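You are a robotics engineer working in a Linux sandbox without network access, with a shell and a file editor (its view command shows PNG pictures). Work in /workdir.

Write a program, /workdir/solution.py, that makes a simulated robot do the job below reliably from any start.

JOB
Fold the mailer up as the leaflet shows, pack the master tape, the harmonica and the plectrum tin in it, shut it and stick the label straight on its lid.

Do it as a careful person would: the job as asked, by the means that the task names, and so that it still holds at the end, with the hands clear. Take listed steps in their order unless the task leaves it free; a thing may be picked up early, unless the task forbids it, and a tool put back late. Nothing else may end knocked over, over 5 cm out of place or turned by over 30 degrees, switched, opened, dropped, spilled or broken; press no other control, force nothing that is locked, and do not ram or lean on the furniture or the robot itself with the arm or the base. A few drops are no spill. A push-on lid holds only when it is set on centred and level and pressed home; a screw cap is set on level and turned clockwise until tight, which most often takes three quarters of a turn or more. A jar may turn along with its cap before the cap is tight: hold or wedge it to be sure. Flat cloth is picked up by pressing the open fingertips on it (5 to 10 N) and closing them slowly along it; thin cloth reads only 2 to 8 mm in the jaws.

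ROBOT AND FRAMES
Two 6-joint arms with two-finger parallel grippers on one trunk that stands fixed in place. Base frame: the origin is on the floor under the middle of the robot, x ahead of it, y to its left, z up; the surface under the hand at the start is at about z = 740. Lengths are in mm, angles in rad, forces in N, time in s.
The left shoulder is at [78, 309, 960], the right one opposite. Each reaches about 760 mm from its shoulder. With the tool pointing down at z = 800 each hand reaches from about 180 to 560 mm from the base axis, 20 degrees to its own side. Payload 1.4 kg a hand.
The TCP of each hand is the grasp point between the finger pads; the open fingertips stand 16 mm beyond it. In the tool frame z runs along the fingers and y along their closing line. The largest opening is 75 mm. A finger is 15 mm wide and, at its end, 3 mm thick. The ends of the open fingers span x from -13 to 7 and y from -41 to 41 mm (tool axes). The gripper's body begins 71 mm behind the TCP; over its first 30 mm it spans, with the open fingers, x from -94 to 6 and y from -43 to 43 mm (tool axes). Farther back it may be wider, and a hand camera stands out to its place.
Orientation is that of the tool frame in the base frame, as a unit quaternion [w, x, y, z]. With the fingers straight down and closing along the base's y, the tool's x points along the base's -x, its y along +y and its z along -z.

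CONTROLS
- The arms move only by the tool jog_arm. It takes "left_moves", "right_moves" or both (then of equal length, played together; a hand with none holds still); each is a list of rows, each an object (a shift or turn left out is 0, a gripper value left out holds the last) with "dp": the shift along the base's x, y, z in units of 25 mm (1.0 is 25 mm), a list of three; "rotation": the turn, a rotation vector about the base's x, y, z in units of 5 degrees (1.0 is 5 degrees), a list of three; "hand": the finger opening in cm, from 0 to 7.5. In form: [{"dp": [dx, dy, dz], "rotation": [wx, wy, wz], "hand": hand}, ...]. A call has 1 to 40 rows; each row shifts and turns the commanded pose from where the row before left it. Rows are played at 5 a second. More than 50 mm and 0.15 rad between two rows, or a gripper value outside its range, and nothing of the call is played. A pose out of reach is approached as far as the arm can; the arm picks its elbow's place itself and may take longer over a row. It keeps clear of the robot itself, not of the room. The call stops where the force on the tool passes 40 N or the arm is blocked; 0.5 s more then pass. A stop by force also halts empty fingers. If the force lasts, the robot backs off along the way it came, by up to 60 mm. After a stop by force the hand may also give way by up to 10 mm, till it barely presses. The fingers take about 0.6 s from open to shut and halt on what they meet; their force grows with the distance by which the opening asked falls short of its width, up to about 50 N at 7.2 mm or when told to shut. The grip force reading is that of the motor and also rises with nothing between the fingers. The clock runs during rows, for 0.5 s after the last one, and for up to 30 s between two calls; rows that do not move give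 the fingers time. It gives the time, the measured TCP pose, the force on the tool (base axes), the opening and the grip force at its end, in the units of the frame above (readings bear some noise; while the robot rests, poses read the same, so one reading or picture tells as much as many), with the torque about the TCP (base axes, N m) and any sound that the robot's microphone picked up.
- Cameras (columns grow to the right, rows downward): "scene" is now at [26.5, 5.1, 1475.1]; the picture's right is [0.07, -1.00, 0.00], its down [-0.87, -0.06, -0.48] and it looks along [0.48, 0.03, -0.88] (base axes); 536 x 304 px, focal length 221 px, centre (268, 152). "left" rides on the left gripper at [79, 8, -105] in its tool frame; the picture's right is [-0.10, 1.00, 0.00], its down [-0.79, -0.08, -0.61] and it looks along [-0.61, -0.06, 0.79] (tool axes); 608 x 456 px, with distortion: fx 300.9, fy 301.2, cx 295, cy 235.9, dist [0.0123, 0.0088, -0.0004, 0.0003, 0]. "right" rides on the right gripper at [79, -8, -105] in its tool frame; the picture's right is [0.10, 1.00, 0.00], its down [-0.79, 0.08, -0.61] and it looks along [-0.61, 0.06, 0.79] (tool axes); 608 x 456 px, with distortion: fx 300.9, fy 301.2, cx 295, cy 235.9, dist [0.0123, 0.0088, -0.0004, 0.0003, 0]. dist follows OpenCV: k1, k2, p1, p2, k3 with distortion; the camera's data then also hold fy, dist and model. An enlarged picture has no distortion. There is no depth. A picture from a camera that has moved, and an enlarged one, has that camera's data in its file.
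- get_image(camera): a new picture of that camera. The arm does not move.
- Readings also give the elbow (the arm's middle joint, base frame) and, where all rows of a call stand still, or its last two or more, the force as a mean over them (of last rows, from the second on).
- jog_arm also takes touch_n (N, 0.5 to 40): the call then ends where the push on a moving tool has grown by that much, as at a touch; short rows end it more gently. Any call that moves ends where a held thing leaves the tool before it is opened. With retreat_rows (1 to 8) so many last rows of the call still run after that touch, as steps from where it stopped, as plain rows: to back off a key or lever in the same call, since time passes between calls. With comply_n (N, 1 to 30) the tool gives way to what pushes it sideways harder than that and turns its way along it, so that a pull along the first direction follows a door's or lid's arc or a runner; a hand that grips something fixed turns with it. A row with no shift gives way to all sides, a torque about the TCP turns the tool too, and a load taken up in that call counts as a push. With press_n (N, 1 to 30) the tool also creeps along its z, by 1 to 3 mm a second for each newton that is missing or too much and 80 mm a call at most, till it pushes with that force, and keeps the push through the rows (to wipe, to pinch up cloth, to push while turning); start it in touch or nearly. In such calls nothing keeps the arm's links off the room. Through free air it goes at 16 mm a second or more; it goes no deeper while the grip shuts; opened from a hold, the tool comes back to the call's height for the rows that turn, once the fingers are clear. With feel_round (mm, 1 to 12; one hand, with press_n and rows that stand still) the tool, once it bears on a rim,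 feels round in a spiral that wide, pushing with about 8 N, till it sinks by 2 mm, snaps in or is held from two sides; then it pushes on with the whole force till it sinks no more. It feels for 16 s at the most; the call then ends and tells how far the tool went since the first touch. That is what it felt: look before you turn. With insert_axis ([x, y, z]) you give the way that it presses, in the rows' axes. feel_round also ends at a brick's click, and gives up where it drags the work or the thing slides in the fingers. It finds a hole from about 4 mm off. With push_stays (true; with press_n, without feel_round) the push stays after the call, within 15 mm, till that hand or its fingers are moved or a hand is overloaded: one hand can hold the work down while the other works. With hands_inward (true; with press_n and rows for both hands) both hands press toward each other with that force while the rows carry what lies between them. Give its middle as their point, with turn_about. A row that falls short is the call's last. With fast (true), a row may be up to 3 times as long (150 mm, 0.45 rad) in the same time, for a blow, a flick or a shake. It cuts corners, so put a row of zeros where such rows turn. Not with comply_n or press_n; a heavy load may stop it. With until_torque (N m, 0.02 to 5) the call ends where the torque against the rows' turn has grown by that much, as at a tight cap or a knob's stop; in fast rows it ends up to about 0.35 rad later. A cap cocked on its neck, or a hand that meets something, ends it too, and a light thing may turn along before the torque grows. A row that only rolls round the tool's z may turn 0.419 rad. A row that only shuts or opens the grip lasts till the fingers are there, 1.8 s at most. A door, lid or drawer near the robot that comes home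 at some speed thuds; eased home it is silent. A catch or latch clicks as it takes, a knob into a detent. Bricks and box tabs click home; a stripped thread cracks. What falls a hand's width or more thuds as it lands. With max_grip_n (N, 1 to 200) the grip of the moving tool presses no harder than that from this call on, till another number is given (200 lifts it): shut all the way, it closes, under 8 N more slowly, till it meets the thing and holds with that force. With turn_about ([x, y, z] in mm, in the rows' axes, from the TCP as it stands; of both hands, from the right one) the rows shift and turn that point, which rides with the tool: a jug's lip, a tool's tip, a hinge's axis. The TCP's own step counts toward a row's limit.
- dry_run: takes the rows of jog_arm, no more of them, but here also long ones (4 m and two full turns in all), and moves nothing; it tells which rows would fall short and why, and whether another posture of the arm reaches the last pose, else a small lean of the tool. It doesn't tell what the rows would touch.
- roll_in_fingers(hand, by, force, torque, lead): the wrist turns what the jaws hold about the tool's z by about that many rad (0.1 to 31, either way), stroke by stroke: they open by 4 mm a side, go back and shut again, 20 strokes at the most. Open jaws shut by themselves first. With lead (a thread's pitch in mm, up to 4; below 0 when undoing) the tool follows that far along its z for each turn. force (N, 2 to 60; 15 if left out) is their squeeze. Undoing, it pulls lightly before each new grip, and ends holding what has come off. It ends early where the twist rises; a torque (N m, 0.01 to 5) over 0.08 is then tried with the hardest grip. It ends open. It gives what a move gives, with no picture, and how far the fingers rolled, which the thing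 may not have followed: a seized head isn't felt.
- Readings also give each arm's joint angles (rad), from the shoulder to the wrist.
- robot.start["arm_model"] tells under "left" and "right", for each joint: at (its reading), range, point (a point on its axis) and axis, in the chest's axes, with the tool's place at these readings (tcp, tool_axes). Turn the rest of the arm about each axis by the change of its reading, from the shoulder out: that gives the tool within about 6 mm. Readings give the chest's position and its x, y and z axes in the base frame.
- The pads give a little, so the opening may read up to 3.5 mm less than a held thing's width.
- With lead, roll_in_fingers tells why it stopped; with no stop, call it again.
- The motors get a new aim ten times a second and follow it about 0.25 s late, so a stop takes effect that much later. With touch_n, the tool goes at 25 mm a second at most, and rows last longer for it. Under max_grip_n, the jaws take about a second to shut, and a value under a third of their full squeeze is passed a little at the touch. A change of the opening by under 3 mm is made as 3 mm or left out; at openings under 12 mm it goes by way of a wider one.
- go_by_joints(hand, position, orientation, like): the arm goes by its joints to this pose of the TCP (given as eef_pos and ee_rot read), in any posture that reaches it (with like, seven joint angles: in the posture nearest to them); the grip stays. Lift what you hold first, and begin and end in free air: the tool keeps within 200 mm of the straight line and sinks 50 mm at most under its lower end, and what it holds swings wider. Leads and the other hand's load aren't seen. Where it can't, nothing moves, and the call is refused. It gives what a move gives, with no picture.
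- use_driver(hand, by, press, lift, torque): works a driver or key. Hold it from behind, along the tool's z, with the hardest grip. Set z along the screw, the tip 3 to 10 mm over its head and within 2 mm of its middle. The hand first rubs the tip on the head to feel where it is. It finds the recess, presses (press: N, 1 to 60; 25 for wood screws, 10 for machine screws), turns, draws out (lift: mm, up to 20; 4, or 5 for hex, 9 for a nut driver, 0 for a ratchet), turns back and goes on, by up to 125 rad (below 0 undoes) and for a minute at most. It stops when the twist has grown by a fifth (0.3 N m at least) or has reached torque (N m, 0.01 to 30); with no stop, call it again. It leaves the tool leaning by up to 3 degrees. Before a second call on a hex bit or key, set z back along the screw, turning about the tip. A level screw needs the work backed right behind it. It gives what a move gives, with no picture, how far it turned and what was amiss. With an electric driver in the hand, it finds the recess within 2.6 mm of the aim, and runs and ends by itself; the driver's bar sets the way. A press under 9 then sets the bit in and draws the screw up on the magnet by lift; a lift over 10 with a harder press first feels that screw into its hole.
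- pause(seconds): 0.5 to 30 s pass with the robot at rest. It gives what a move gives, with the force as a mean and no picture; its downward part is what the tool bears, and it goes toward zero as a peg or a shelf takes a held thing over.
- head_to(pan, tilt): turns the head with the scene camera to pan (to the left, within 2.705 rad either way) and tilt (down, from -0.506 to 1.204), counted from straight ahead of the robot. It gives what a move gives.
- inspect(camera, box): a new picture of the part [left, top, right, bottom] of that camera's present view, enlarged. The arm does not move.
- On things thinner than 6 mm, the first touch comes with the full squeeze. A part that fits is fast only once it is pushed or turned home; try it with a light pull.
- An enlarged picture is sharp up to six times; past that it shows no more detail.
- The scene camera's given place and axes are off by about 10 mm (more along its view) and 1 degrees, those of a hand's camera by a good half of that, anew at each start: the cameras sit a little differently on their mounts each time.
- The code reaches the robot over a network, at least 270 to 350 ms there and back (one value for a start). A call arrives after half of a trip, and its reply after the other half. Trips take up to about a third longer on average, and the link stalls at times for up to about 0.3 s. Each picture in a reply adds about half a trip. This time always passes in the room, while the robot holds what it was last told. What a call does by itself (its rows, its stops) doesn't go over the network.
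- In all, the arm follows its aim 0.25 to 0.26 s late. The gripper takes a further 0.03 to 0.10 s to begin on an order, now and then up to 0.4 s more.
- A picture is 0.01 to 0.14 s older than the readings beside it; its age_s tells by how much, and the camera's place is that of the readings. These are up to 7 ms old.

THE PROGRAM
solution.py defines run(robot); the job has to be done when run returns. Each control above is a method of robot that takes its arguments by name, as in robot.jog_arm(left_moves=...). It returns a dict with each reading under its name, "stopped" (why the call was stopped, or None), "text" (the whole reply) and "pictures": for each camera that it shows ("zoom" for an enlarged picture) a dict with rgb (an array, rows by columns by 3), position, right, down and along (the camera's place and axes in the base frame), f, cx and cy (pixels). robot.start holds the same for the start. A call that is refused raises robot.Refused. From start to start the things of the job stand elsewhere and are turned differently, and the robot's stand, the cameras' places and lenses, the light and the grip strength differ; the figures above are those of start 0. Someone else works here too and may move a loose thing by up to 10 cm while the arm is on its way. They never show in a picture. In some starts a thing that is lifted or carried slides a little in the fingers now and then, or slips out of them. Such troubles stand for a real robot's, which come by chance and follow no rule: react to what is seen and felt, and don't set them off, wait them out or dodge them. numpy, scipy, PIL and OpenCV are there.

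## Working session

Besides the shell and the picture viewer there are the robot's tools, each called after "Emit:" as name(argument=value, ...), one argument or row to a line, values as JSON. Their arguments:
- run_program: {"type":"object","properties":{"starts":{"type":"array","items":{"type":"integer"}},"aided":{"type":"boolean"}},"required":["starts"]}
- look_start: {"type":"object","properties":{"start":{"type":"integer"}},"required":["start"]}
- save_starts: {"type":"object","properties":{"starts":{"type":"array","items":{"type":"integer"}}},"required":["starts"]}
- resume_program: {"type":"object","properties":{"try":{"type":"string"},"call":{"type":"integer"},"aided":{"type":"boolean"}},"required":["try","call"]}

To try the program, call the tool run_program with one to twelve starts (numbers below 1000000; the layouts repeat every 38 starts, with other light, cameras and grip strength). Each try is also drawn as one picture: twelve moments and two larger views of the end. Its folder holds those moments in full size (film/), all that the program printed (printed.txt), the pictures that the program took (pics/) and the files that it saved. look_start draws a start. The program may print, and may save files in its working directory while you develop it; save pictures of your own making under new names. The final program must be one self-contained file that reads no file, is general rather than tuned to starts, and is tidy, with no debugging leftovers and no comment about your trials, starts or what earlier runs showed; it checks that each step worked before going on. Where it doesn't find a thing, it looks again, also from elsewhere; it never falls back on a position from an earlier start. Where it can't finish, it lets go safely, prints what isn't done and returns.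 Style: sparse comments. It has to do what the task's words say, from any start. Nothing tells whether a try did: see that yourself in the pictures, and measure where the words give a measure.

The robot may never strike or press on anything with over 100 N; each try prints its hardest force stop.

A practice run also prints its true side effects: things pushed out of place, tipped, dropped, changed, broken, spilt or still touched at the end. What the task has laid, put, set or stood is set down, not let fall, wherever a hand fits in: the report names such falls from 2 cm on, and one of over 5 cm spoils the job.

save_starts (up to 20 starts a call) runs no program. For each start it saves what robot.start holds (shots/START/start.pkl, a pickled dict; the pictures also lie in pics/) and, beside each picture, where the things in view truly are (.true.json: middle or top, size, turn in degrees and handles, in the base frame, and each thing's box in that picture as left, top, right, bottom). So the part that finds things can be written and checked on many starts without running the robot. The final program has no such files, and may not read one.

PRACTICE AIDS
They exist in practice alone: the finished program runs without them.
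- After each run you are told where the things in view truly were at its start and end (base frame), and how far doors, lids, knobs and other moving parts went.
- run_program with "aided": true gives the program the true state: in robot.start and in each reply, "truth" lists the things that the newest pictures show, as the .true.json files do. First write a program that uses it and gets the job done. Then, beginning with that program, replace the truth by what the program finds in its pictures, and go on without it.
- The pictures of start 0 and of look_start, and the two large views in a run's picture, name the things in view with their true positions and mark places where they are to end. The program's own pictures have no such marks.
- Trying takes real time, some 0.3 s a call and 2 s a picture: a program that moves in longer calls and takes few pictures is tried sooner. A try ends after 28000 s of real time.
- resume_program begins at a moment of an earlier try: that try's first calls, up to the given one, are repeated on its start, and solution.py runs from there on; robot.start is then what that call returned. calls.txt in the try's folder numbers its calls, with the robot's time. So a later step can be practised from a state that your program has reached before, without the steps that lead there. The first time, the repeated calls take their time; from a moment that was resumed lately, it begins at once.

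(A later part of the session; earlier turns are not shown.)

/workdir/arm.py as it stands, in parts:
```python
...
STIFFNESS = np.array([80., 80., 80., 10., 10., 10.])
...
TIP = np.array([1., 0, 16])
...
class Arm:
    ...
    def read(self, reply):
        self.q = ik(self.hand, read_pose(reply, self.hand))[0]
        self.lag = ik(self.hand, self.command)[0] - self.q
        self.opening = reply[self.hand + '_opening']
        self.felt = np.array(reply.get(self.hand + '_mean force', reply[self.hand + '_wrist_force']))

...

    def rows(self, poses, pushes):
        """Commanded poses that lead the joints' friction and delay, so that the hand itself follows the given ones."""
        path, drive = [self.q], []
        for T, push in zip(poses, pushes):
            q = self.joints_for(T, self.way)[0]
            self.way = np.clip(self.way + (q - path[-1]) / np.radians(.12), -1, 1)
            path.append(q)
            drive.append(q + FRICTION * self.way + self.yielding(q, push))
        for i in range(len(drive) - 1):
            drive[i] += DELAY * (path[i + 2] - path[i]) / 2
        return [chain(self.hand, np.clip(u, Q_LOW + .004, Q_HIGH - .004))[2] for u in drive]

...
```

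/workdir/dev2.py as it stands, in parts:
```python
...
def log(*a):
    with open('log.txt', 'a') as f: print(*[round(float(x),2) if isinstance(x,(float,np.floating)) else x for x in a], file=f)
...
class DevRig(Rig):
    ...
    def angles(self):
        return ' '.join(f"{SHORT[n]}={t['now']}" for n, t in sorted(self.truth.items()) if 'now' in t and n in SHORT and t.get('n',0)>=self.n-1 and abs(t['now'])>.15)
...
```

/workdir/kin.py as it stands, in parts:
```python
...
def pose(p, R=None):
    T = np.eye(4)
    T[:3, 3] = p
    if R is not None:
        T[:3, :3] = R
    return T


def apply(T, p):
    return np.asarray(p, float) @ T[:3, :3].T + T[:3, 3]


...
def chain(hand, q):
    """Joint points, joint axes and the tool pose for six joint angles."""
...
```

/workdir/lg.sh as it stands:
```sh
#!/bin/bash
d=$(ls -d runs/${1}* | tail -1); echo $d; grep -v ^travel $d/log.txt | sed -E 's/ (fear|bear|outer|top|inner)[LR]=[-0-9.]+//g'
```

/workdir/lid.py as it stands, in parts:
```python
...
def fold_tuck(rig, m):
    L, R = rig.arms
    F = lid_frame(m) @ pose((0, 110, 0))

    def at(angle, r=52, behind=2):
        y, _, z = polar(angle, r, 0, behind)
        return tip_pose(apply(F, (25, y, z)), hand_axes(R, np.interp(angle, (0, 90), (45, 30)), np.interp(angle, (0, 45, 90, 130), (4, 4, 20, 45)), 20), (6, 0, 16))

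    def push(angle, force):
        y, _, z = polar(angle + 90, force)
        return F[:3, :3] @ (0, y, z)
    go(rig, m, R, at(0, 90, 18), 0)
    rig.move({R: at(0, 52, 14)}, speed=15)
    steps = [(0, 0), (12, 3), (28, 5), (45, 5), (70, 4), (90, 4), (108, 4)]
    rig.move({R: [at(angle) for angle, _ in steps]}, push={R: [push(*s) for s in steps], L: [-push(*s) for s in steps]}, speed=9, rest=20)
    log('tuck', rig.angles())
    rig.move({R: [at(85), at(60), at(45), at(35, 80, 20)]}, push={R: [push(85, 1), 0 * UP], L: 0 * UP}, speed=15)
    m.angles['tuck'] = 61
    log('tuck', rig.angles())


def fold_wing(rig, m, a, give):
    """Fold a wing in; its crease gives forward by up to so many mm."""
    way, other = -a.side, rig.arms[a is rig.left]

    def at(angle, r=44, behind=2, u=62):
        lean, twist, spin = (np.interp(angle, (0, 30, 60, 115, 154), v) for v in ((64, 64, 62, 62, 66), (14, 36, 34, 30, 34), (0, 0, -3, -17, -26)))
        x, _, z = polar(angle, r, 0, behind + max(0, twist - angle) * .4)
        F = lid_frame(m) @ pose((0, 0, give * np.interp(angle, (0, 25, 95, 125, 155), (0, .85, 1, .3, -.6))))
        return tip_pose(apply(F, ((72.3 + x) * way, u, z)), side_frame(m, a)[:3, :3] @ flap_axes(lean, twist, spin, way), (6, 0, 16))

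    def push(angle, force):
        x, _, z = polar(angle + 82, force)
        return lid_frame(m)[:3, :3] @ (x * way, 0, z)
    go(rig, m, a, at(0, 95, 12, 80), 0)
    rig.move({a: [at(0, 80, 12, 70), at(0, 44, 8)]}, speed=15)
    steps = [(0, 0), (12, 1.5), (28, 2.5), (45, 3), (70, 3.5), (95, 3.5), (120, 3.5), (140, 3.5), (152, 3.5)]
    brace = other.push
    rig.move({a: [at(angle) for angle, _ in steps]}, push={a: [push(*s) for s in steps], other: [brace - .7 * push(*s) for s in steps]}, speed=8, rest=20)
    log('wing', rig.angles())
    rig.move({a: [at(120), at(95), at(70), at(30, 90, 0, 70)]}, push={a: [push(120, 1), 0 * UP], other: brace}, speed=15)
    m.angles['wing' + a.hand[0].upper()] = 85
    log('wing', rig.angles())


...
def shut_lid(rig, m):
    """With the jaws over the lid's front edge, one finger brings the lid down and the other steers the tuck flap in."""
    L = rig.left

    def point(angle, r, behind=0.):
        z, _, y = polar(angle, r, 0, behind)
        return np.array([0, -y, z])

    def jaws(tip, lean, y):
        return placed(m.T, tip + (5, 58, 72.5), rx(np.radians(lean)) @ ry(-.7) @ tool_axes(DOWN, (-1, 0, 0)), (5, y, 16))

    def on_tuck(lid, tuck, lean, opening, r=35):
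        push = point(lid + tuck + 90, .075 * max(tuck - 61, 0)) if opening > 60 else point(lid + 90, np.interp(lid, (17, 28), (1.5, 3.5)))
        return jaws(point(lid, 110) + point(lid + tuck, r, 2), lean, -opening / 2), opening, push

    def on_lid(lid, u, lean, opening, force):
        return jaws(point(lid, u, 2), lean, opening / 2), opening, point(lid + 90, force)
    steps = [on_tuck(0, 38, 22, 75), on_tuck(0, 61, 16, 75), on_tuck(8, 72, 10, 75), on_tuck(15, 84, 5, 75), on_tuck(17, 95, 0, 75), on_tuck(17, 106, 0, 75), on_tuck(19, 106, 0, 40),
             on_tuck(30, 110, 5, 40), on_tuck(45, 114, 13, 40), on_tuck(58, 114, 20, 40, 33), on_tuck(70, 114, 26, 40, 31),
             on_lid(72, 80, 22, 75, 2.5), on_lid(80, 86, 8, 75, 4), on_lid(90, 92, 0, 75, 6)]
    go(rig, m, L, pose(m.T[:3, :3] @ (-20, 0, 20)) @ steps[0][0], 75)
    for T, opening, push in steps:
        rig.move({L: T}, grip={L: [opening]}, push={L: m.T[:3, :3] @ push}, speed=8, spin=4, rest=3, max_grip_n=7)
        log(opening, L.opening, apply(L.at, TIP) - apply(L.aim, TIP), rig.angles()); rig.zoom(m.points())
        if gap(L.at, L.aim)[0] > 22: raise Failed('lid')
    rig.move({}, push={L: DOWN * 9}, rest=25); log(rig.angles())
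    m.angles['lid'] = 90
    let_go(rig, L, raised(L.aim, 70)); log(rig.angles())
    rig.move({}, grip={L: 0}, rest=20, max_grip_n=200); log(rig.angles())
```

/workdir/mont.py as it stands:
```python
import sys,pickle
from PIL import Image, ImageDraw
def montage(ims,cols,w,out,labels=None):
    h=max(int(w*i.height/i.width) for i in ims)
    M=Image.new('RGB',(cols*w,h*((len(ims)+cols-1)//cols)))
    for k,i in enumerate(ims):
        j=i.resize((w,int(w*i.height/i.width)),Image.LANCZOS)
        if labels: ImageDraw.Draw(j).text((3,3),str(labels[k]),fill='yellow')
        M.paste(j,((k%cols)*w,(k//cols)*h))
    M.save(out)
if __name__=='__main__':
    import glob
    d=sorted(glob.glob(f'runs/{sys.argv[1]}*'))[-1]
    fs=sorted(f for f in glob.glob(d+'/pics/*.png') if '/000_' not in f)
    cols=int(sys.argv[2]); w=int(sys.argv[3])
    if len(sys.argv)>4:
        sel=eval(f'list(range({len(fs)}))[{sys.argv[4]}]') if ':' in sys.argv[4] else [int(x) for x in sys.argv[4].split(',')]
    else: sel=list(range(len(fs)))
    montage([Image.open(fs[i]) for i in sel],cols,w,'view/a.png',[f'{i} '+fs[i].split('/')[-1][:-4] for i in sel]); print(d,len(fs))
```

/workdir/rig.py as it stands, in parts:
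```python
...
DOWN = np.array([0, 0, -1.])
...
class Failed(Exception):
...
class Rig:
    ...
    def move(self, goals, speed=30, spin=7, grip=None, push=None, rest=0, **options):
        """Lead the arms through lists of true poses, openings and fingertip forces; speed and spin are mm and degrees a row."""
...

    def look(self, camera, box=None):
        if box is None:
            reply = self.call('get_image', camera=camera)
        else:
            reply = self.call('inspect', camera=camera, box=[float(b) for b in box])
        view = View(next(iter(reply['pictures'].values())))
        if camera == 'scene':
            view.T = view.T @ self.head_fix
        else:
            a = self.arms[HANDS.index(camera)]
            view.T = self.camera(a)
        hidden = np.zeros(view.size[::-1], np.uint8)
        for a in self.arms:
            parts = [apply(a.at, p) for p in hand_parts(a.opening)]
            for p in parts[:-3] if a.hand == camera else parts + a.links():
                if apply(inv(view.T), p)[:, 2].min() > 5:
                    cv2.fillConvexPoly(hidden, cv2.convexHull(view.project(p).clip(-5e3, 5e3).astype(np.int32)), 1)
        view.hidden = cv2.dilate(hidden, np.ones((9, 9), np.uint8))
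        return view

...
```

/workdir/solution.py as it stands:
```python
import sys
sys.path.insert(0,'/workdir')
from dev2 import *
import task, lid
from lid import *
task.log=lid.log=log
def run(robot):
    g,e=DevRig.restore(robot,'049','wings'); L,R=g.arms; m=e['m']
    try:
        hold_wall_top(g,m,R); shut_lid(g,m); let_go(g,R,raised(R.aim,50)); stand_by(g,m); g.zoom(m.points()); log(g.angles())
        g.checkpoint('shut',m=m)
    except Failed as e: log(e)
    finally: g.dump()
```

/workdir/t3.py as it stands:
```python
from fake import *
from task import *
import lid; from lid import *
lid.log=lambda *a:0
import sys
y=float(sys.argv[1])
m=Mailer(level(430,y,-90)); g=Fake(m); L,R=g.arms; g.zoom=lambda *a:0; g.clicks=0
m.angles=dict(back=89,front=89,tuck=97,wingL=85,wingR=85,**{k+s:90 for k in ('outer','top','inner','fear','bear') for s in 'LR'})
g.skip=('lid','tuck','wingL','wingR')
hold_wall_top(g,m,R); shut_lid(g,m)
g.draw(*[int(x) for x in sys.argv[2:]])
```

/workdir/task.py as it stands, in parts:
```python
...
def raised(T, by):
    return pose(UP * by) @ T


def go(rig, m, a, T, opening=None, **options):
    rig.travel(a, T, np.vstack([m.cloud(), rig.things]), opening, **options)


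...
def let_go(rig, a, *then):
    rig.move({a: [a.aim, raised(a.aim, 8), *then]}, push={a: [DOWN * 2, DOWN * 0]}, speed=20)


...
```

```bash
cd /workdir; ./lg.sh; python3 mont.py $(ls runs | tail -1) 5 320 -15:
```

```text
runs/050_start21
top back=89.2 front=89.2 lid=-1.2 wingR=93.9 tuck=59.8
75 74.9 [-0.7  0.9 -1.9] back=89.3 front=89.3 wingL=81.1 lid=-1.2 wingR=93.9 tuck=59.7
75 74.9 [ 4.8  1.7 -0.8] back=89.4 front=89.3 wingL=81.1 lid=-0.9 wingR=93.9 tuck=59.7
75 74.9 [2.8 0.1 1.2] back=90.5 front=89.4 wingL=81.1 lid=5.5 wingR=93.9 tuck=69.2
75 74.9 [ 0.2  0.1 -4.2] back=91.1 front=89.4 wingL=81.1 lid=12.7 wingR=93.9 tuck=88.2
75 74.9 [7.  0.2 2.4] back=91.1 front=89.4 wingL=81.1 lid=11.0 wingR=93.9 tuck=96.2
75 74.9 [4.5 0.9 1.3] back=91.0 front=89.4 wingL=81.1 lid=6.8 wingR=93.9 tuck=107.8
40 67.2 [  3.3   4.7 -17.5] back=91.0 front=89.4 wingL=81.0 lid=3.1 wingR=93.9 tuck=98.2
40 67.5 [ 7.4  4.3 -9. ] front=89.4 wingL=81.0 lid=9.7 wingR=93.9 tuck=97.8
40 67.2 [11.7  3.7  4.3] front=89.5 wingL=81.0 lid=17.9 wingR=93.9 tuck=98.4
40 64.8 [16.3  2.7 14.6] front=89.5 wingL=84.8 lid=23.6 wingR=93.9 tuck=101.3
40 64.0 [18.4  1.1 16.9] front=89.5 wingL=87.3 lid=30.8 wingR=93.9 tuck=105.1
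lid
runs/050_start21 12
```

View /workdir/view/a.png

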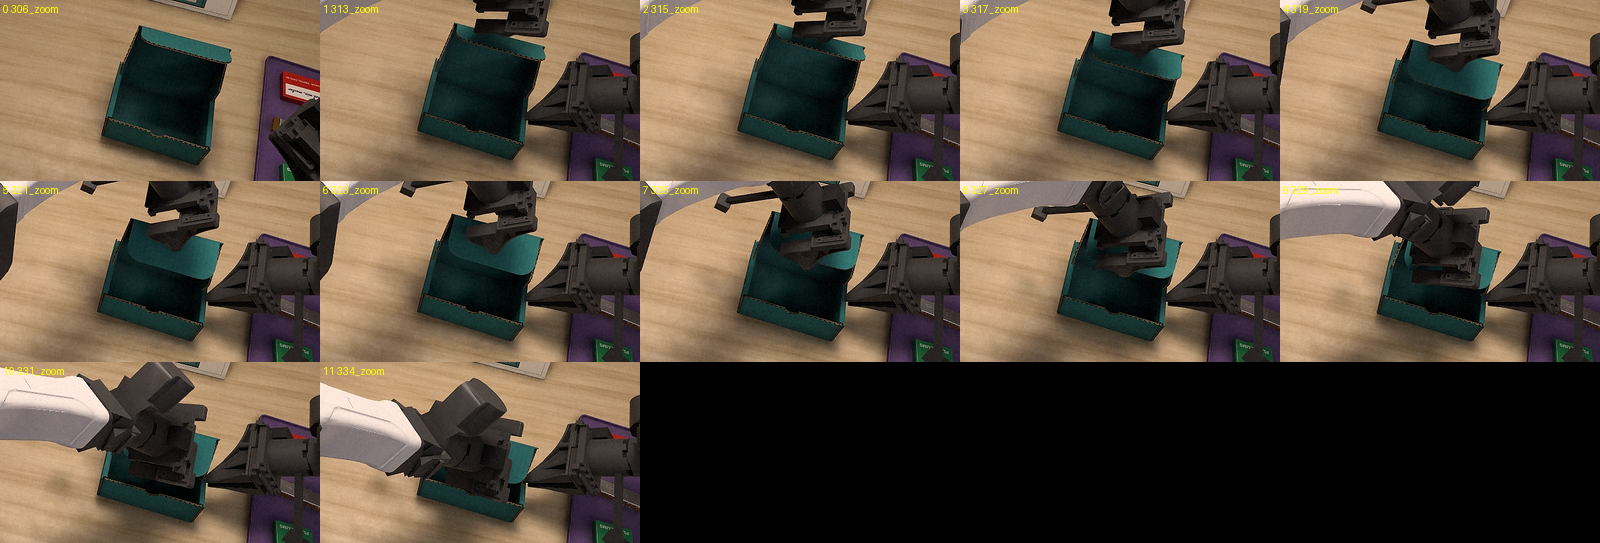

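```bash
cd /workdir; python3 - <<'E'
s=open('lid.py').read()
i=s.index("    def on_tuck(")
j=s.index("    go(rig, m, L, pose(m.T[:3, :3] @ (-20")
s=s[:i]+'''    def on_tuck(lid, tuck, lean, r, on_flap, on_lid=0):
        return jaws(point(lid, 110) + point(lid + tuck, r, 2), lean, -24), 48, point(lid + tuck + 90, on_flap) + point(lid + 90, on_lid)

    def on_lid(lid, u, lean, opening, force):
        return jaws(point(lid, u, 2), lean, opening / 2), opening, point(lid + 90, force)
    steps = [on_tuck(0, 38, 22, 35, 0), on_tuck(0, 61, 16, 33, 0), on_tuck(6, 72, 10, 33, .8), on_tuck(12, 86, 5, 33, 2), on_tuck(11, 97, 0, 33, 3), on_tuck(9, 108, 0, 35, 3.5),
             on_tuck(20, 111, 3, 42, 2.5, 2), on_tuck(32, 113, 8, 42, 2.5, 3.3), on_tuck(45, 116, 14, 41, 2.5, 3.5), on_tuck(58, 116, 20, 38, 2.5, 3.5), on_tuck(68, 116, 26, 36, 2.5, 3.5),
             on_lid(70, 78, 24, 75, 3), on_lid(80, 86, 8, 75, 4), on_lid(90, 92, 0, 75, 6)]
'''+s[j:]
s=s.replace("@ steps[0][0], 75)","@ steps[0][0], 48)").replace("rest=3, max_grip_n=7)","rest=3)").replace("rest=20, max_grip_n=200)","rest=20)")
open('lid.py','w').write(s)
E
python3 t3.py -93 3 2>&1 | head
```

```text
travel right (0, 1) 2 441 [50, 31]
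travel left (0, 1) 2 557 [50, 50]
```

Emit:
resume_program(
  try="049_start21",
  call=252,
  aided=true,
)

```text
start 21: the program ran to its end; ended at 716 s after 39 calls; force stops 0; side effects: none; picture: runs/051_start21/film.png
truly, at the start (base frame, mm): mailer middle [402.0, -11.0, 741.0], turned -102.0 degrees; master tape middle [550.0, -368.0, 752.0], turned 83.0 degrees; mailer inside top [406.0, -12.0, 743.0], turned -102.0 degrees; harmonica middle [455.0, -352.0, 753.0], turned 76.0 degrees; plectrum tin middle [369.0, -336.0, 752.0], turned 86.0 degrees; label middle [439.0, 334.0, 815.0], turned -97.0 degrees; label feeder middle [476.0, 329.0, 777.0], turned -97.0 degrees; mailer left inner wall middle [443.0, 181.0, 741.0], turned to 0.0 degrees (shut 90.0, open 0.0); purple post tray middle [463.0, -353.0, 746.0], turned 80.0 degrees; mailer left wall top middle [435.0, 144.0, 741.0], turned to 0.0 degrees (shut 90.0, open 0.0); mailer left front ear middle [335.0, 111.0, 741.0], turned to -0.0 degrees (shut 90.0, open 0.0); mailer left outer wall middle [427.0, 106.0, 741.0], turned to -0.0 degrees (shut 90.0, open 0.0); mailer right inner wall middle [362.0, -203.0, 741.0], turned to 0.0 degrees (shut 90.0, open 0.0); mailer front wall middle [313.0, 8.0, 741.0], turned to 0.0 degrees (shut 90.0, open 0.0); mailer left back ear middle [513.0, 74.0, 741.0], turned to 0.0 degrees (shut 90.0, open 0.0)
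truly, at the end (base frame, mm): master tape middle [551.0, -372.0, 752.0], turned 85.0 degrees; harmonica middle [456.0, -358.0, 753.0], turned 78.0 degrees; plectrum tin middle [370.0, -345.0, 752.0], turned 88.0 degrees; label middle [439.0, 334.0, 815.0], turned -97.0 degrees; mailer right wall top middle [415.0, -176.0, 813.0], turned to 81.7 degrees (shut 90.0, open 0.0); mailer right front ear middle [384.0, -178.0, 776.0], turned to 89.5 degrees (shut 90.0, open 0.0); mailer right outer wall middle [415.0, -179.0, 777.0], turned to 89.7 degrees (shut 90.0, open 0.0); mailer right lid wing middle [416.0, -166.0, 784.0], turned to 93.9 degrees (shut 90.0, open 0.0); mailer right inner wall middle [415.0, -172.0, 779.0], turned to 97.7 degrees (shut 90.0, open 0.0); mailer front wall middle [353.0, -100.0, 777.0], turned to 89.3 degrees (shut 90.0, open 0.0); mailer tuck flap middle [356.0, -100.0, 776.0], turned to 88.4 degrees (shut 90.0, open 0.0); mailer lid middle [410.0, -96.0, 810.0], turned to 91.2 degrees (shut 90.0, open 0.0); label feeder middle [476.0, 329.0, 777.0], turned -97.0 degrees; purple post tray middle [464.0, -359.0, 746.0], turned 82.0 degrees; mailer back wall middle [466.0, -92.0, 777.0], turned to 91.1 degrees (shut 90.0, open 0.0); mailer left wall top middle [404.0, -16.0, 813.0], turned to 88.0 degrees (shut 90.0, open 0.0)
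truly, parts that move: mailer left inner wall turns from 90 (shut) to 0 (open) degrees: 0 at the start, 0 to 0 on the way, 0 at the end; mailer left wall top turns from 90 (shut) to 0 (open) degrees: 0 at the start, 0 to 88.1 on the way, 88 at the end; mailer left front ear turns from 90 (shut) to 0 (open) degrees: -0 at the start, -0 to 89.5 on the way, 89.5 at the end; mailer left outer wall turns from 90 (shut) to 0 (open) degrees: -0 at the start, -0 to -0 on the way, -0 at the end; mailer right inner wall turns from 90 (shut) to 0 (open) degrees: 0 at the start, 0 to 97.8 on the way, 97.7 at the end; mailer front wall turns from 90 (shut) to 0 (open) degrees: 0 at the start, 0 to 89.5 on the way, 89.3 at the end; mailer left back ear turns from 90 (shut) to 0 (open) degrees: 0 at the start, 0 to 0 on the way, 0 at the end; mailer right wall top turns from 90 (shut) to 0 (open) degrees: 81.6 at the start, 81.6 to 81.7 on the way, 81.7 at the end
```

```bash
cd /workdir; ./lg.sh; python3 mont.py $(ls runs | tail -1) 5 320 -15:
```

```text
runs/051_start21
top back=89.2 front=89.2 lid=-1.2 wingR=93.9 tuck=59.8
48 48.3 [-0.2 -0.7 -1.5] back=89.3 front=89.3 wingL=81.1 lid=-1.2 wingR=93.9 tuck=59.7
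48 48.3 [ 4.3  2.2 -1.4] back=89.4 front=89.4 wingL=81.1 lid=-0.6 wingR=93.9 tuck=59.8
48 48.3 [ 4.  -1.1  1.8] back=90.4 front=89.4 wingL=81.1 lid=4.6 wingR=93.9 tuck=65.4
48 48.3 [ 1.7 -0.7 -2.3] back=91.1 front=89.4 wingL=81.1 lid=10.3 wingR=93.9 tuck=86.5
48 48.3 [ 4.6 -1.6  1.2] back=91.1 front=89.4 wingL=81.1 lid=7.4 wingR=93.9 tuck=94.9
48 48.3 [ 3.3 -0.7 -4.6] back=90.6 front=89.4 wingL=81.1 lid=3.2 wingR=93.9 tuck=112.9
48 47.9 [  6.3   5.5 -13.2] back=90.6 front=89.4 wingL=81.1 lid=9.9 wingR=93.9 tuck=127.2
48 48.3 [ 8.3  5.1 -4. ] front=89.4 wingL=81.4 lid=19.1 wingR=93.9 tuck=125.1
48 47.9 [10.6  3.9  5.3] front=89.5 wingL=86.6 lid=27.7 wingR=93.9 tuck=126.7
48 47.9 [10.8  2.8  7.1] front=89.5 wingL=88.2 lid=39.7 wingR=93.9 tuck=128.7
48 47.9 [10.7  2.4  9.2] front=89.5 wingL=88.4 lid=49.3 wingR=93.9 tuck=129.2
75 74.9 [12.9  4.7 -1.5] front=89.4 wingL=88.6 lid=57.8 wingR=93.9 tuck=107.3
75 74.9 [ 9.   6.5 -6.8] front=89.4 wingL=89.0 lid=77.8 wingR=93.9 tuck=99.9
75 74.9 [14.9  6.9 -6.8] front=89.3 wingL=89.0 lid=91.3 wingR=93.9 tuck=88.3
front=89.3 lid=91.3 wingR=93.9 tuck=88.3
back=91.1 front=89.3 lid=91.3 wingR=93.9 tuck=88.4
back=91.1 front=89.3 lid=91.2 wingR=93.9 tuck=88.4
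front=89.3 lid=91.2 wingR=93.9 tuck=88.4
CHECKPOINT shut call 291 t 715.5
runs/051_start21 16
```

View /workdir/view/a.png

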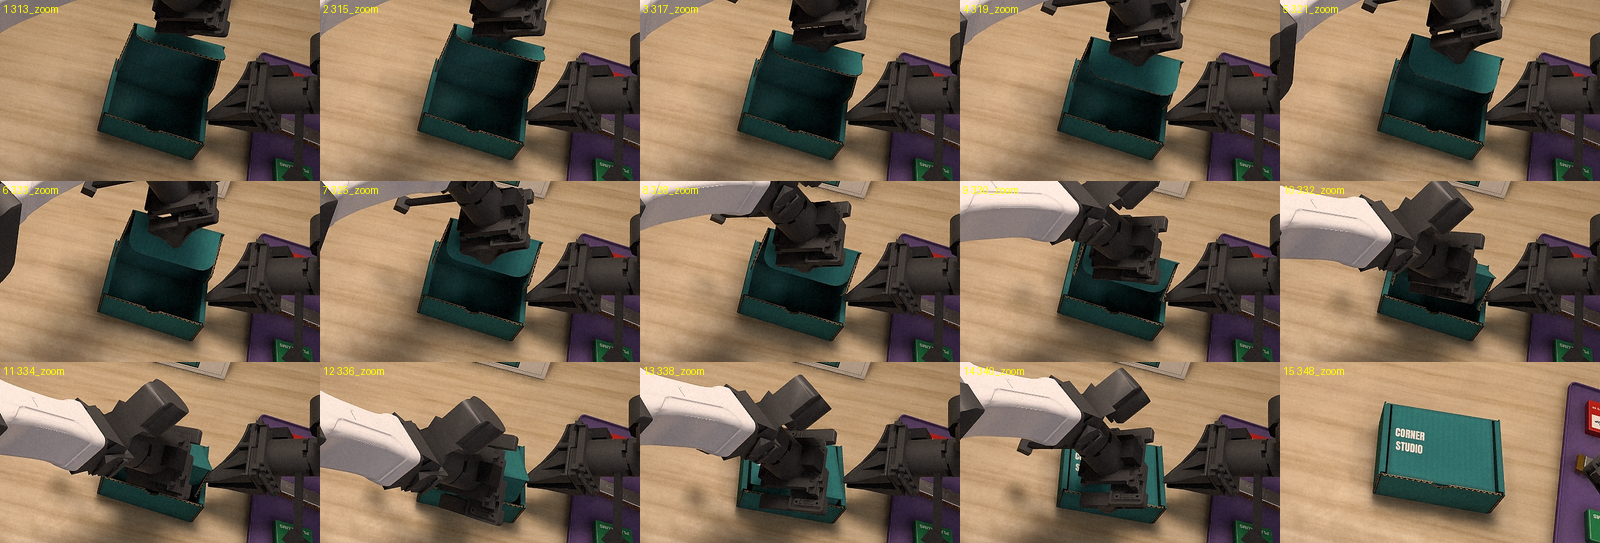

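```bash
cd /workdir; cat > tv.py <<'E'
import pickle,sys,glob,numpy as np
from dev2 import *
d=sorted(glob.glob(f'runs/{sys.argv[1]}*'))[-1]
for v in pickle.load(open(d+'/views.pkl','rb')):
    t=v['truth']; f=t['mailer front wall']; b=t['mailer back wall']
    F,B=np.array(f['centre']),np.array(b['centre']); 
    print(v['n'],f['n'],b['n'],(F+B)/2,np.degrees(np.arctan2(*(B-F)[1::-1])).round(1),t['mailer lid'].get('now'),t['mailer tuck flap'].get('now'),[apply(a[0],TIP) for a in v['arms']])
E
python3 tv.py 051
```

```text
258 258 258 [ 424.5 -101.5  777. ] -4.6 -1.2 59.7 [array([ 488. , -116.7,  961.2]), array([ 417.2, -188. ,  803.6])]
260 260 260 [ 424.5 -101.5  777. ] -4.6 -0.6 59.8 [array([ 485.7, -113.3,  948. ]), array([ 417.3, -187.9,  803.6])]
262 262 262 [ 424.  -101.5  777. ] -4.6 4.6 65.4 [array([ 470.8, -115.5,  939.2]), array([ 417.2, -187.8,  803.6])]
264 264 264 [ 424.  -101.5  777. ] -4.6 10.3 86.5 [array([ 456.5, -114.3,  919.8]), array([ 417.2, -187.8,  803.5])]
266 266 266 [ 424.  -101.5  777. ] -4.6 7.4 94.9 [array([ 462.6, -115.4,  915.9]), array([ 417.1, -187.8,  803.4])]
268 268 268 [ 424.  -101.5  777. ] -4.6 3.2 114.7 [array([ 465. , -114.7,  905.1]), array([ 417.1, -187.8,  803.4])]
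270 270 268 [ 423.5 -101.5  777. ] -4.6 9.9 127.2 [array([ 446.5, -107. ,  880.5]), array([ 416.9, -187.8,  803.6])]
272 272 268 [ 423.5 -101.5  777. ] -4.6 19.1 125.1 [array([ 434.7, -106.5,  874.4]), array([ 416.8, -187.7,  803.6])]
274 274 268 [ 423.5 -101.5  777. ] -4.6 27.7 126.7 [array([ 427.3, -106.9,  865.8]), array([ 416.8, -187.7,  803.6])]
276 276 268 [ 423.5 -101.5  777. ] -4.6 39.7 128.7 [array([ 420.3, -107.5,  850.9]), array([ 416.8, -187.7,  803.6])]
278 278 268 [ 423.5 -101.5  777. ] -4.6 49.3 129.2 [array([ 416.7, -107.6,  839.7]), array([ 416.7, -187.7,  803.5])]
280 280 268 [ 419.  -102.5  777. ] -3.3 57.9 107.3 [array([ 392.1, -103.5,  826.7]), array([ 415.8, -186.4,  803.4])]
282 282 268 [ 416.5 -103.   777. ] -2.7 77.8 99.9 [array([ 374.4, -100.7,  819.9]), array([ 415. , -185.6,  803.6])]
284 284 268 [ 416.5 -103.   777. ] -2.7 91.3 88.3 [array([372.6, -99.8, 810.3]), array([ 414.9, -185.6,  803.6])]
291 291 289 [409.5 -96.  777. ] 4.0 91.2 88.4 [array([269.9, 270.7, 929.4]), array([ 271.9, -272. ,  932. ])]
```

```bash
cd /workdir; python3 - <<'E'
s=open('lid.py').read()
s=s.replace("(0, .85, 1, .3, -.6)","(0, .85, 1, .3, -.8)").replace("(140, 3.5), (152, 3.5)]","(140, 3.5), (156, 3.5)]")
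i=s.index("    def on_tuck(")
s=s[:i]+'''    def on_tuck(lid, tuck, lean, r, on_flap, on_lid=0):
        return jaws(point(lid, 110) + point(lid + tuck, r, 2), lean, -24), point(lid + tuck + 90, on_flap) + point(lid + 90, on_lid)

    def on_lid(lid, u, lean, force):
        return jaws(point(lid, u, 2), lean, 24), point(lid + 90, force)
    steps = [on_tuck(0, 38, 22, 35, 0), on_tuck(0, 61, 16, 33, 0), on_tuck(6, 72, 10, 33, .8), on_tuck(11, 86, 5, 33, 2), on_tuck(9, 97, 0, 33, 3), on_tuck(7, 106, 0, 35, 3),
             on_tuck(15, 108, 2, 40, 1.5, 2.3), on_tuck(28, 110, 7, 41, .7, 3.6), on_tuck(45, 113, 14, 40, .5, 4), on_tuck(58, 114, 20, 37, .5, 4), on_tuck(67, 114, 24, 35, .5, 4),
             on_lid(72, 78, 10, 3.5), on_lid(80, 84, 2, 4.5), on_lid(90, 88, -3, 6)]
    go(rig, m, L, pose(m.T[:3, :3] @ (-20, 0, 20)) @ steps[0][0], 48)
    for T, push in steps:
        rig.move({L: T}, push={L: m.T[:3, :3] @ push}, speed=8, spin=4, rest=1)
        log(apply(L.at, TIP) - apply(L.aim, TIP), rig.angles(), rig.truth['mailer front wall']['centre'])
        if gap(L.at, L.aim)[0] > 22: raise Failed('lid')
    rig.move({}, push={L: DOWN * 9}, rest=15); log(rig.angles())
    m.angles['lid'] = 90
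    let_go(rig, L, raised(L.aim, 70)); log(rig.angles())
'''
open('lid.py','w').write(s)
E
cp runs/049*/solution.py solution.py; sed -i 's/    finally: g.dump()/    except Failed as e: log(e)\n    finally: g.dump()/' solution.py
```

```text
(no output)
```

Emit:
resume_program(
  try="040_start21",
  call=224,
  aided=true,
)

```text
start 21: the program ran to its end; ended at 671 s after 41 calls; force stops 0; side effects: post box lid is still touched; post box flap is still touched; post box right roll is still touched; picture: runs/052_start21/film.png
truly, at the start (base frame, mm): mailer middle [402.0, -11.0, 741.0], turned -102.0 degrees; master tape middle [550.0, -368.0, 752.0], turned 83.0 degrees; mailer inside top [406.0, -12.0, 743.0], turned -102.0 degrees; harmonica middle [455.0, -352.0, 753.0], turned 76.0 degrees; plectrum tin middle [369.0, -336.0, 752.0], turned 86.0 degrees; label middle [439.0, 334.0, 815.0], turned -97.0 degrees; label feeder middle [476.0, 329.0, 777.0], turned -97.0 degrees; mailer left inner wall middle [443.0, 181.0, 741.0], turned to 0.0 degrees (shut 90.0, open 0.0); purple post tray middle [463.0, -353.0, 746.0], turned 80.0 degrees; mailer left wall top middle [435.0, 144.0, 741.0], turned to 0.0 degrees (shut 90.0, open 0.0); mailer left front ear middle [335.0, 111.0, 741.0], turned to -0.0 degrees (shut 90.0, open 0.0); mailer left outer wall middle [427.0, 106.0, 741.0], turned to -0.0 degrees (shut 90.0, open 0.0); mailer right inner wall middle [362.0, -203.0, 741.0], turned to 0.0 degrees (shut 90.0, open 0.0); mailer front wall middle [313.0, 8.0, 741.0], turned to 0.0 degrees (shut 90.0, open 0.0); mailer left back ear middle [513.0, 74.0, 741.0], turned to 0.0 degrees (shut 90.0, open 0.0)
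truly, at the end (base frame, mm): mailer middle [424.0, -98.0, 741.0], turned -95.0 degrees; master tape middle [551.0, -372.0, 752.0], turned 85.0 degrees; mailer inside top [428.0, -98.0, 743.0], turned -95.0 degrees; harmonica middle [456.0, -358.0, 753.0], turned 78.0 degrees; plectrum tin middle [370.0, -345.0, 752.0], turned 88.0 degrees; label middle [439.0, 334.0, 815.0], turned -97.0 degrees; mailer right wall top middle [418.0, -177.0, 813.0], turned to 81.6 degrees (shut 90.0, open 0.0); mailer right lid wing middle [413.0, -166.0, 810.0], turned to 97.6 degrees (shut 90.0, open 0.0); mailer tuck flap middle [357.0, -93.0, 833.0], turned to 70.5 degrees (shut 90.0, open 0.0); mailer right outer wall middle [417.0, -181.0, 777.0], turned to 90.3 degrees (shut 90.0, open 0.0); mailer right inner wall middle [418.0, -174.0, 778.0], turned to 97.7 degrees (shut 90.0, open 0.0); mailer right front ear middle [386.0, -175.0, 776.0], turned to 90.0 degrees (shut 90.0, open 0.0); mailer lid middle [429.0, -98.0, 834.0], turned to 65.5 degrees (shut 90.0, open 0.0); mailer front wall middle [367.0, -94.0, 777.0], turned to 89.4 degrees (shut 90.0, open 0.0); mailer left lid wing middle [424.0, -25.0, 810.0], turned to 89.1 degrees (shut 90.0, open 0.0); mailer left wall top middle [430.0, -18.0, 813.0], turned to 88.0 degrees (shut 90.0, open 0.0)
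truly, parts that move: mailer left inner wall turns from 90 (shut) to 0 (open) degrees: 0 at the start, 0 to 91.3 on the way, 91.3 at the end; mailer left wall top turns from 90 (shut) to 0 (open) degrees: 0 at the start, 0 to 88.4 on the way, 88 at the end; mailer left front ear turns from 90 (shut) to 0 (open) degrees: -0 at the start, -0 to 89.5 on the way, 89.5 at the end; mailer left outer wall turns from 90 (shut) to 0 (open) degrees: -0 at the start, -0 to 89.6 on the way, 89.6 at the end; mailer right inner wall turns from 90 (shut) to 0 (open) degrees: 0 at the start, 0 to 97.8 on the way, 97.7 at the end; mailer front wall turns from 90 (shut) to 0 (open) degrees: 0 at the start, 0 to 89.5 on the way, 89.4 at the end; mailer left back ear turns from 90 (shut) to 0 (open) degrees: 0 at the start, 0 to 0 on the way, 0 at the end; mailer right wall top turns from 90 (shut) to 0 (open) degrees: 82.2 at the start, 81.6 to 82.2 on the way, 81.6 at the end
```

```bash
cd /workdir; ./lg.sh; python3 -c "
import pickle
d=pickle.load(open('shots/21/start.pkl','rb')); print(d['text'][:200])"; cat shots/21/pics/*scene*.true.json | python3 -c "
import json,sys
for t in json.load(sys.stdin) if 1 else 0:
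    if 'mailer ' not in str(t.get('name','')) or 'inside' in t['name']: print(t)" | cut -c1-400
```

```text
runs/052_start21
lid pinch 2.4 back=89.3 front=89.2 lid=0.3 tuck=-1.0
tuck back=89.7 front=89.3 wingL=1.2 lid=1.9 tuck=106.5
tuck back=89.7 front=89.4 wingL=1.0 lid=0.7 tuck=60.8
wing wingL=-0.3 lid=-0.2 wingR=167.6 tuck=60.7
wing back=89.8 wingL=-0.2 lid=-0.2 wingR=97.7 tuck=60.7
front pinch 2.4 front=87.7 wingL=0.3 tuck=60.7
wing front=88.6 wingL=153.5 lid=-10.0 tuck=60.6
wing back=89.0 front=88.9 wingL=89.1 lid=-10.0 wingR=97.7 tuck=60.6
locate [ 429.1 -100.1] -94.17 {'lid': 1, 'tuck': 59} moved [ 5.  -6.2 -1.7] sd [1.7 1.9 0.4 0.4 3.7] 314 445
0.71 {'name': 'mailer', 'centre': [424.0, -98.0, 741.0], 'size': [166.0, 113.0, 3.0], 'yaw': -94.0, 'tilt': 0, 'foot_top_z': [740.0, 743.0], 'n': 252} front=89.0 lid=-0.9 wingR=97.7 tuck=60.6
CHECKPOINT wings call 252 t 641.2
top back=89.2 front=89.2 lid=-0.9 wingR=97.7 tuck=60.6
[-0.6 -0.1  0.7] back=89.3 front=89.3 wingL=89.1 lid=-0.9 wingR=97.7 tuck=60.5 [367.0, -94.0, 777.0]
[ 3.2  1.2 -1.7] back=89.3 front=89.3 wingL=89.1 lid=-0.8 wingR=97.7 tuck=60.6 [367.0, -94.0, 777.0]
[ 3.3 -0.7  1.1] back=90.3 front=89.4 wingL=89.1 lid=4.3 wingR=97.7 tuck=67.5 [367.0, -94.0, 777.0]
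[ 3.4 -0.1 -0.7] back=90.7 front=89.4 wingL=89.1 lid=8.0 wingR=97.7 tuck=86.1 [367.0, -94.0, 777.0]
[ 5.4 -0.7 -0.4] back=90.8 front=89.4 wingL=89.1 lid=5.1 wingR=97.7 tuck=98.0 [367.0, -94.0, 777.0]
[ 2.1 -0.1 -0.8] back=90.8 front=89.4 wingL=89.1 lid=6.0 wingR=97.7 tuck=104.2 [367.0, -94.0, 777.0]
[-6.3  2.4 -5.2] back=91.1 front=89.4 wingL=89.1 lid=11.5 wingR=97.7 tuck=108.1 [367.0, -94.0, 777.0]
[-17.3   2.1  -6.8] back=91.1 front=89.4 wingL=89.1 lid=34.0 wingR=97.6 tuck=95.2 [367.0, -94.0, 777.0]
[-27.4   4.5 -19.8] front=89.4 wingL=89.1 lid=65.5 wingR=97.6 tuck=70.5 [367.0, -94.0, 777.0]
lid
time: 0.0
left_eef_pos: [293.8, 408.6, 951.0]
left_ee_rot: [-0.01, -0.004, 1.0, 0.003]
left_wrist_force: [0.7, 0.9, 0.6]
left_ft_torque: [-0.01, -0.04, 0.0]
left_opening: 74.9
left_grip_force: 0.0
lefTraceback (most recent call last):
  File "<string>", line 4, in <module>
    if 'mailer ' not in str(t.get('name','')) or 'inside' in t['name']: print(t)
                            ^^^^^
AttributeError: 'str' object has no attribute 'get'
```

```bash
cd /workdir; python3 - <<'E'
s=open('rig.py').read()
s=s.replace('''    def look(self, camera''','''    def lead(self, a, steps, most=4., stray=22, **options):
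        """Go through (pose, expected force) steps, and learn from each miss what force the work really takes."""
        extra = np.zeros(3)
        for T, push in steps:
            for _ in range(3):
                self.move({a: T}, push={a: push + extra}, rest=1, **options)
                miss = apply(T, TIP) - apply(a.at, TIP)
                log('lead', miss, extra, self.angles())
                if np.linalg.norm(miss) > stray:
                    raise Failed('the %s hand was held off its way' % a.hand)
                extra = extra + .6 * np.linalg.solve(a.compliance() + np.eye(3), miss)
                extra *= most / max(np.linalg.norm(extra), most)
                if np.linalg.norm(miss) < 6:
                    break

    def look(self, camera''')
open('rig.py','w').write(s)
s=open('arm.py').read()
s=s.replace('''    def rows(self''','''    def compliance(self):
        """How far the fingertips give to a force, in mm/N."""
        points, axes, T = chain(self.hand, self.q)
        J = np.cross(axes, apply(T, TIP) - points)
        return J.T @ (J / STIFFNESS[:, None]) / 1000

    def rows(self''')
open('arm.py','w').write(s)
s=open('lid.py').read()
i=s.index("    steps = [on_tuck(0, 38")
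s=s[:i]+'''    steps = [on_tuck(0, 38, 22, 35, 0), on_tuck(0, 61, 16, 33, 0), on_tuck(5, 72, 10, 33, .8), on_tuck(9, 86, 5, 33, 2), on_tuck(8, 97, 0, 33, 2.7), on_tuck(7, 106, 0, 35, 3),
             on_tuck(15, 109, 2, 40, 2.8, 1.5), on_tuck(22, 111, 4, 41, 2.8, 2.5), on_tuck(30, 112, 7, 41, 2.8, 2.8), on_tuck(38, 113, 10, 41, 2.8, 3), on_tuck(45, 114, 14, 40, 2.8, 3),
             on_tuck(52, 114, 17, 39, 2.8, 3), on_tuck(59, 114, 20, 37, 2.8, 3), on_tuck(66, 114, 24, 35, 2.8, 3)]
    go(rig, m, L, pose(m.T[:3, :3] @ (-20, 0, 20)) @ steps[0][0], 48)
    rig.lead(L, steps, speed=8, spin=4)
    steps = [on_lid(72, 78, 10, 3.5), on_lid(80, 84, 2, 4.5), on_lid(90, 88, -3, 6)]
    for T, push in steps:
        rig.move({L: T}, push={L: push}, speed=8, spin=4)
        log(apply(L.at, TIP) - apply(L.aim, TIP), rig.angles(), rig.truth['mailer front wall']['centre'])
    rig.move({}, push={L: DOWN * 9}, rest=15); log(rig.angles())
    m.angles['lid'] = 90
    let_go(rig, L, raised(L.aim, 70)); log(rig.angles())
'''
s=s.replace("point(lid + tuck + 90, on_flap) + point(lid + 90, on_lid)","m.T[:3, :3] @ (point(lid + tuck + 90, on_flap) + point(lid + 90, on_lid))").replace("lean, 24), point(lid + 90, force)","lean, 24), m.T[:3, :3] @ point(lid + 90, force)")
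open('lid.py','w').write(s)
E
cp runs/051*/solution.py solution.py; sed -i "s/'049'/'052'/" solution.py; python3 -c "
import json,glob
d=json.load(open(glob.glob('shots/21/pics/*scene*.true.json')[0]))
print(type(d), list(d)[:5])
for t in (d if isinstance(d,list) else list(d.values())[-1]):
    if 'mailer ' not in t['name'] or 'inside' in t['name']: print(t)" | cut -c1-400
```

```text
<class 'dict'> ['time_s', 'things']
{'name': 'mailer', 'centre': [402.0, -11.0, 741.0], 'size': [166.0, 113.0, 3.0], 'yaw': -102.0, 'tilt': 0, 'foot_top_z': [740.0, 743.0], 'box': [270, 185, 320, 226]}
{'name': 'master tape', 'centre': [550.0, -368.0, 752.0], 'size': [80.0, 58.0, 16.0], 'yaw': 83.0, 'tilt': 0, 'foot_top_z': [744.0, 760.0], 'box': [376, 181, 398, 201]}
{'name': 'mailer inside', 'top': [406.0, -12.0, 743.0], 'size': [122.0, 86.0], 'yaw': -102.0}
{'name': 'harmonica', 'centre': [455.0, -352.0, 753.0], 'size': [100.0, 27.0, 18.0], 'yaw': 76.0, 'tilt': 0, 'foot_top_z': [744.0, 762.0], 'box': [371, 202, 400, 220]}
{'name': 'plectrum tin', 'centre': [369.0, -336.0, 752.0], 'size': [60.0, 46.0, 16.0], 'yaw': 86.0, 'tilt': 0, 'foot_top_z': [744.0, 760.0], 'box': [374, 223, 393, 241]}
{'name': 'label', 'centre': [439.0, 334.0, 815.0], 'size': [64.0, 90.0, 0.0], 'yaw': -97.0, 'tilt': 0, 'foot_top_z': [814.0, 816.0], 'box': [202, 157, 227, 179]}
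{'name': 'label feeder', 'centre': [476.0, 329.0, 777.0], 'size': [120.0, 118.0, 75.0], 'yaw': -97.0, 'tilt': 0, 'foot_top_z': [740.0, 815.0], 'box': [201, 147, 240, 184]}
{'name': 'purple post tray', 'centre': [463.0, -353.0, 746.0], 'size': [140.0, 300.0, 12.0], 'yaw': 80.0, 'tilt': 0, 'foot_top_z': [740.0, 752.0], 'box': [361, 174, 405, 255]}
```

Emit:
resume_program(
  try="052_start21",
  call=252,
  aided=true,
)

```text
start 21: the program ran to its end; ended at 682 s after 20 calls; force stops 0; side effects: post box lid is still touched; post box flap is still touched; post box right roll is still touched; picture: runs/053_start21/film.png
truly, at the start (base frame, mm): mailer middle [402.0, -11.0, 741.0], turned -102.0 degrees; master tape middle [550.0, -368.0, 752.0], turned 83.0 degrees; mailer inside top [406.0, -12.0, 743.0], turned -102.0 degrees; harmonica middle [455.0, -352.0, 753.0], turned 76.0 degrees; plectrum tin middle [369.0, -336.0, 752.0], turned 86.0 degrees; label middle [439.0, 334.0, 815.0], turned -97.0 degrees; label feeder middle [476.0, 329.0, 777.0], turned -97.0 degrees; mailer left inner wall middle [443.0, 181.0, 741.0], turned to 0.0 degrees (shut 90.0, open 0.0); purple post tray middle [463.0, -353.0, 746.0], turned 80.0 degrees; mailer left wall top middle [435.0, 144.0, 741.0], turned to 0.0 degrees (shut 90.0, open 0.0); mailer left front ear middle [335.0, 111.0, 741.0], turned to -0.0 degrees (shut 90.0, open 0.0); mailer left outer wall middle [427.0, 106.0, 741.0], turned to -0.0 degrees (shut 90.0, open 0.0); mailer right inner wall middle [362.0, -203.0, 741.0], turned to 0.0 degrees (shut 90.0, open 0.0); mailer front wall middle [313.0, 8.0, 741.0], turned to 0.0 degrees (shut 90.0, open 0.0); mailer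 left back ear middle [513.0, 74.0, 741.0], turned to 0.0 degrees (shut 90.0, open 0.0)
truly, at the end (base frame, mm): mailer middle [425.0, -97.0, 741.0], turned -95.0 degrees; master tape middle [551.0, -372.0, 752.0], turned 85.0 degrees; mailer inside top [429.0, -98.0, 743.0], turned -95.0 degrees; harmonica middle [456.0, -358.0, 753.0], turned 78.0 degrees; plectrum tin middle [370.0, -345.0, 752.0], turned 88.0 degrees; label middle [439.0, 334.0, 815.0], turned -97.0 degrees; mailer tuck flap middle [384.0, -93.0, 842.0], turned to 113.5 degrees (shut 90.0, open 0.0); mailer right wall top middle [418.0, -176.0, 813.0], turned to 81.6 degrees (shut 90.0, open 0.0); mailer right lid wing middle [415.0, -165.0, 821.0], turned to 97.5 degrees (shut 90.0, open 0.0); mailer lid middle [435.0, -98.0, 843.0], turned to 55.5 degrees (shut 90.0, open 0.0); mailer right outer wall middle [418.0, -180.0, 777.0], turned to 90.3 degrees (shut 90.0, open 0.0); mailer right inner wall middle [418.0, -173.0, 778.0], turned to 97.8 degrees (shut 90.0, open 0.0); mailer right front ear middle [386.0, -174.0, 776.0], turned to 90.0 degrees (shut 90.0, open 0.0); mailer left lid wing middle [427.0, -25.0, 821.0], turned to 89.0 degrees (shut 90.0, open 0.0); mailer front wall middle [368.0, -92.0, 777.0], turned to 89.5 degrees (shut 90.0, open 0.0); mailer left wall top middle [432.0, -17.0, 813.0], turned to 88.0 degrees (shut 90.0, open 0.0)
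truly, parts that move: mailer left inner wall turns from 90 (shut) to 0 (open) degrees: 0 at the start, 0 to 91.3 on the way, 91.3 at the end; mailer left wall top turns from 90 (shut) to 0 (open) degrees: 0 at the start, 0 to 88.4 on the way, 88 at the end; mailer left front ear turns from 90 (shut) to 0 (open) degrees: -0 at the start, -0 to -0 on the way, -0 at the end; mailer left outer wall turns from 90 (shut) to 0 (open) degrees: -0 at the start, -0 to 89.6 on the way, 89.6 at the end; mailer right inner wall turns from 90 (shut) to 0 (open) degrees: 0 at the start, 0 to 97.8 on the way, 97.8 at the end; mailer front wall turns from 90 (shut) to 0 (open) degrees: 0 at the start, 0 to 89.5 on the way, 89.5 at the end; mailer left back ear turns from 90 (shut) to 0 (open) degrees: 0 at the start, 0 to 0 on the way, 0 at the end; mailer right wall top turns from 90 (shut) to 0 (open) degrees: 82.2 at the start, 81.5 to 82.2 on the way, 81.6 at the end
```

```bash
cd /workdir; ./lg.sh
```

```text
runs/053_start21
top back=89.2 front=89.2 lid=-0.9 wingR=97.7 tuck=60.5
lead [ 1.4 -0.4  1.8] [0. 0. 0.] back=89.3 front=89.3 wingL=89.1 lid=-0.9 wingR=97.7 tuck=60.5
lead [-5.2 -1.5  0.9] [ 0.1 -0.   0.1] back=89.3 front=89.3 wingL=89.1 lid=-0.9 wingR=97.7 tuck=60.5
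lead [-1.7  0.9 -0.7] [-0.4  0.   0.3] back=90.4 front=89.4 wingL=89.1 lid=4.3 wingR=97.7 tuck=66.5
lead [-0.9  2.6  0.5] [-0.5  0.1  0.3] back=90.9 front=89.4 wingL=89.1 lid=8.2 wingR=97.7 tuck=81.2
lead [-1.2  2.8 -1.9] [-0.7  0.5  0.5] back=91.0 front=89.4 wingL=89.1 lid=7.0 wingR=97.7 tuck=89.0
lead [1.2 1.8 1.7] [-0.8  0.8  0.5] back=91.0 front=89.4 wingL=89.1 lid=8.9 wingR=97.7 tuck=102.3
lead [ 4.7 -2.   3.3] [-0.8  1.   0.7] back=91.1 front=89.4 wingL=89.1 lid=10.5 wingR=97.6 tuck=107.5
lead [ 5.  -1.6  3.9] [-0.5  0.9  0.8] back=91.1 front=89.4 wingL=89.1 lid=10.6 wingR=97.6 tuck=108.1
lead [ 3.7 -2.   5.1] [-0.1  0.8  1.1] back=91.1 front=89.4 wingL=89.1 lid=10.2 wingR=97.6 tuck=109.5
lead [-2.7 -1.5 -0.5] [0.  0.8 1.4] back=91.1 front=89.4 wingL=89.1 lid=12.6 wingR=97.6 tuck=112.4
lead [-3.9 -1.5 -3.6] [-0.1  0.6  1.4] front=89.4 wingL=89.0 lid=18.5 wingR=97.6 tuck=113.6
lead [ 1.2 -1.  -2.5] [-0.3  0.3  1. ] front=89.5 wingL=89.0 lid=31.8 wingR=97.5 tuck=110.2
lead [ 0.1 -1.3 -1.3] [-0.  -0.1  0.5] front=89.5 wingL=89.0 lid=38.6 wingR=97.5 tuck=113.1
lead [-1.3 -0.8 -3.9] [ 0.1 -0.3  0.3] front=89.5 wingL=89.0 lid=43.6 wingR=97.5 tuck=114.6
lead [-2.  -0.3 -6.8] [ 0.2 -0.7 -0.2] front=89.5 wingL=89.0 lid=49.3 wingR=97.5 tuck=114.6
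STOPPED 272 stopped in row 2 (left hand): the held thing left the tool; the commanded pose is now the measured one
stopped in row 2 (left hand): the held thing left the tool; the commanded pose is now the measured one
```

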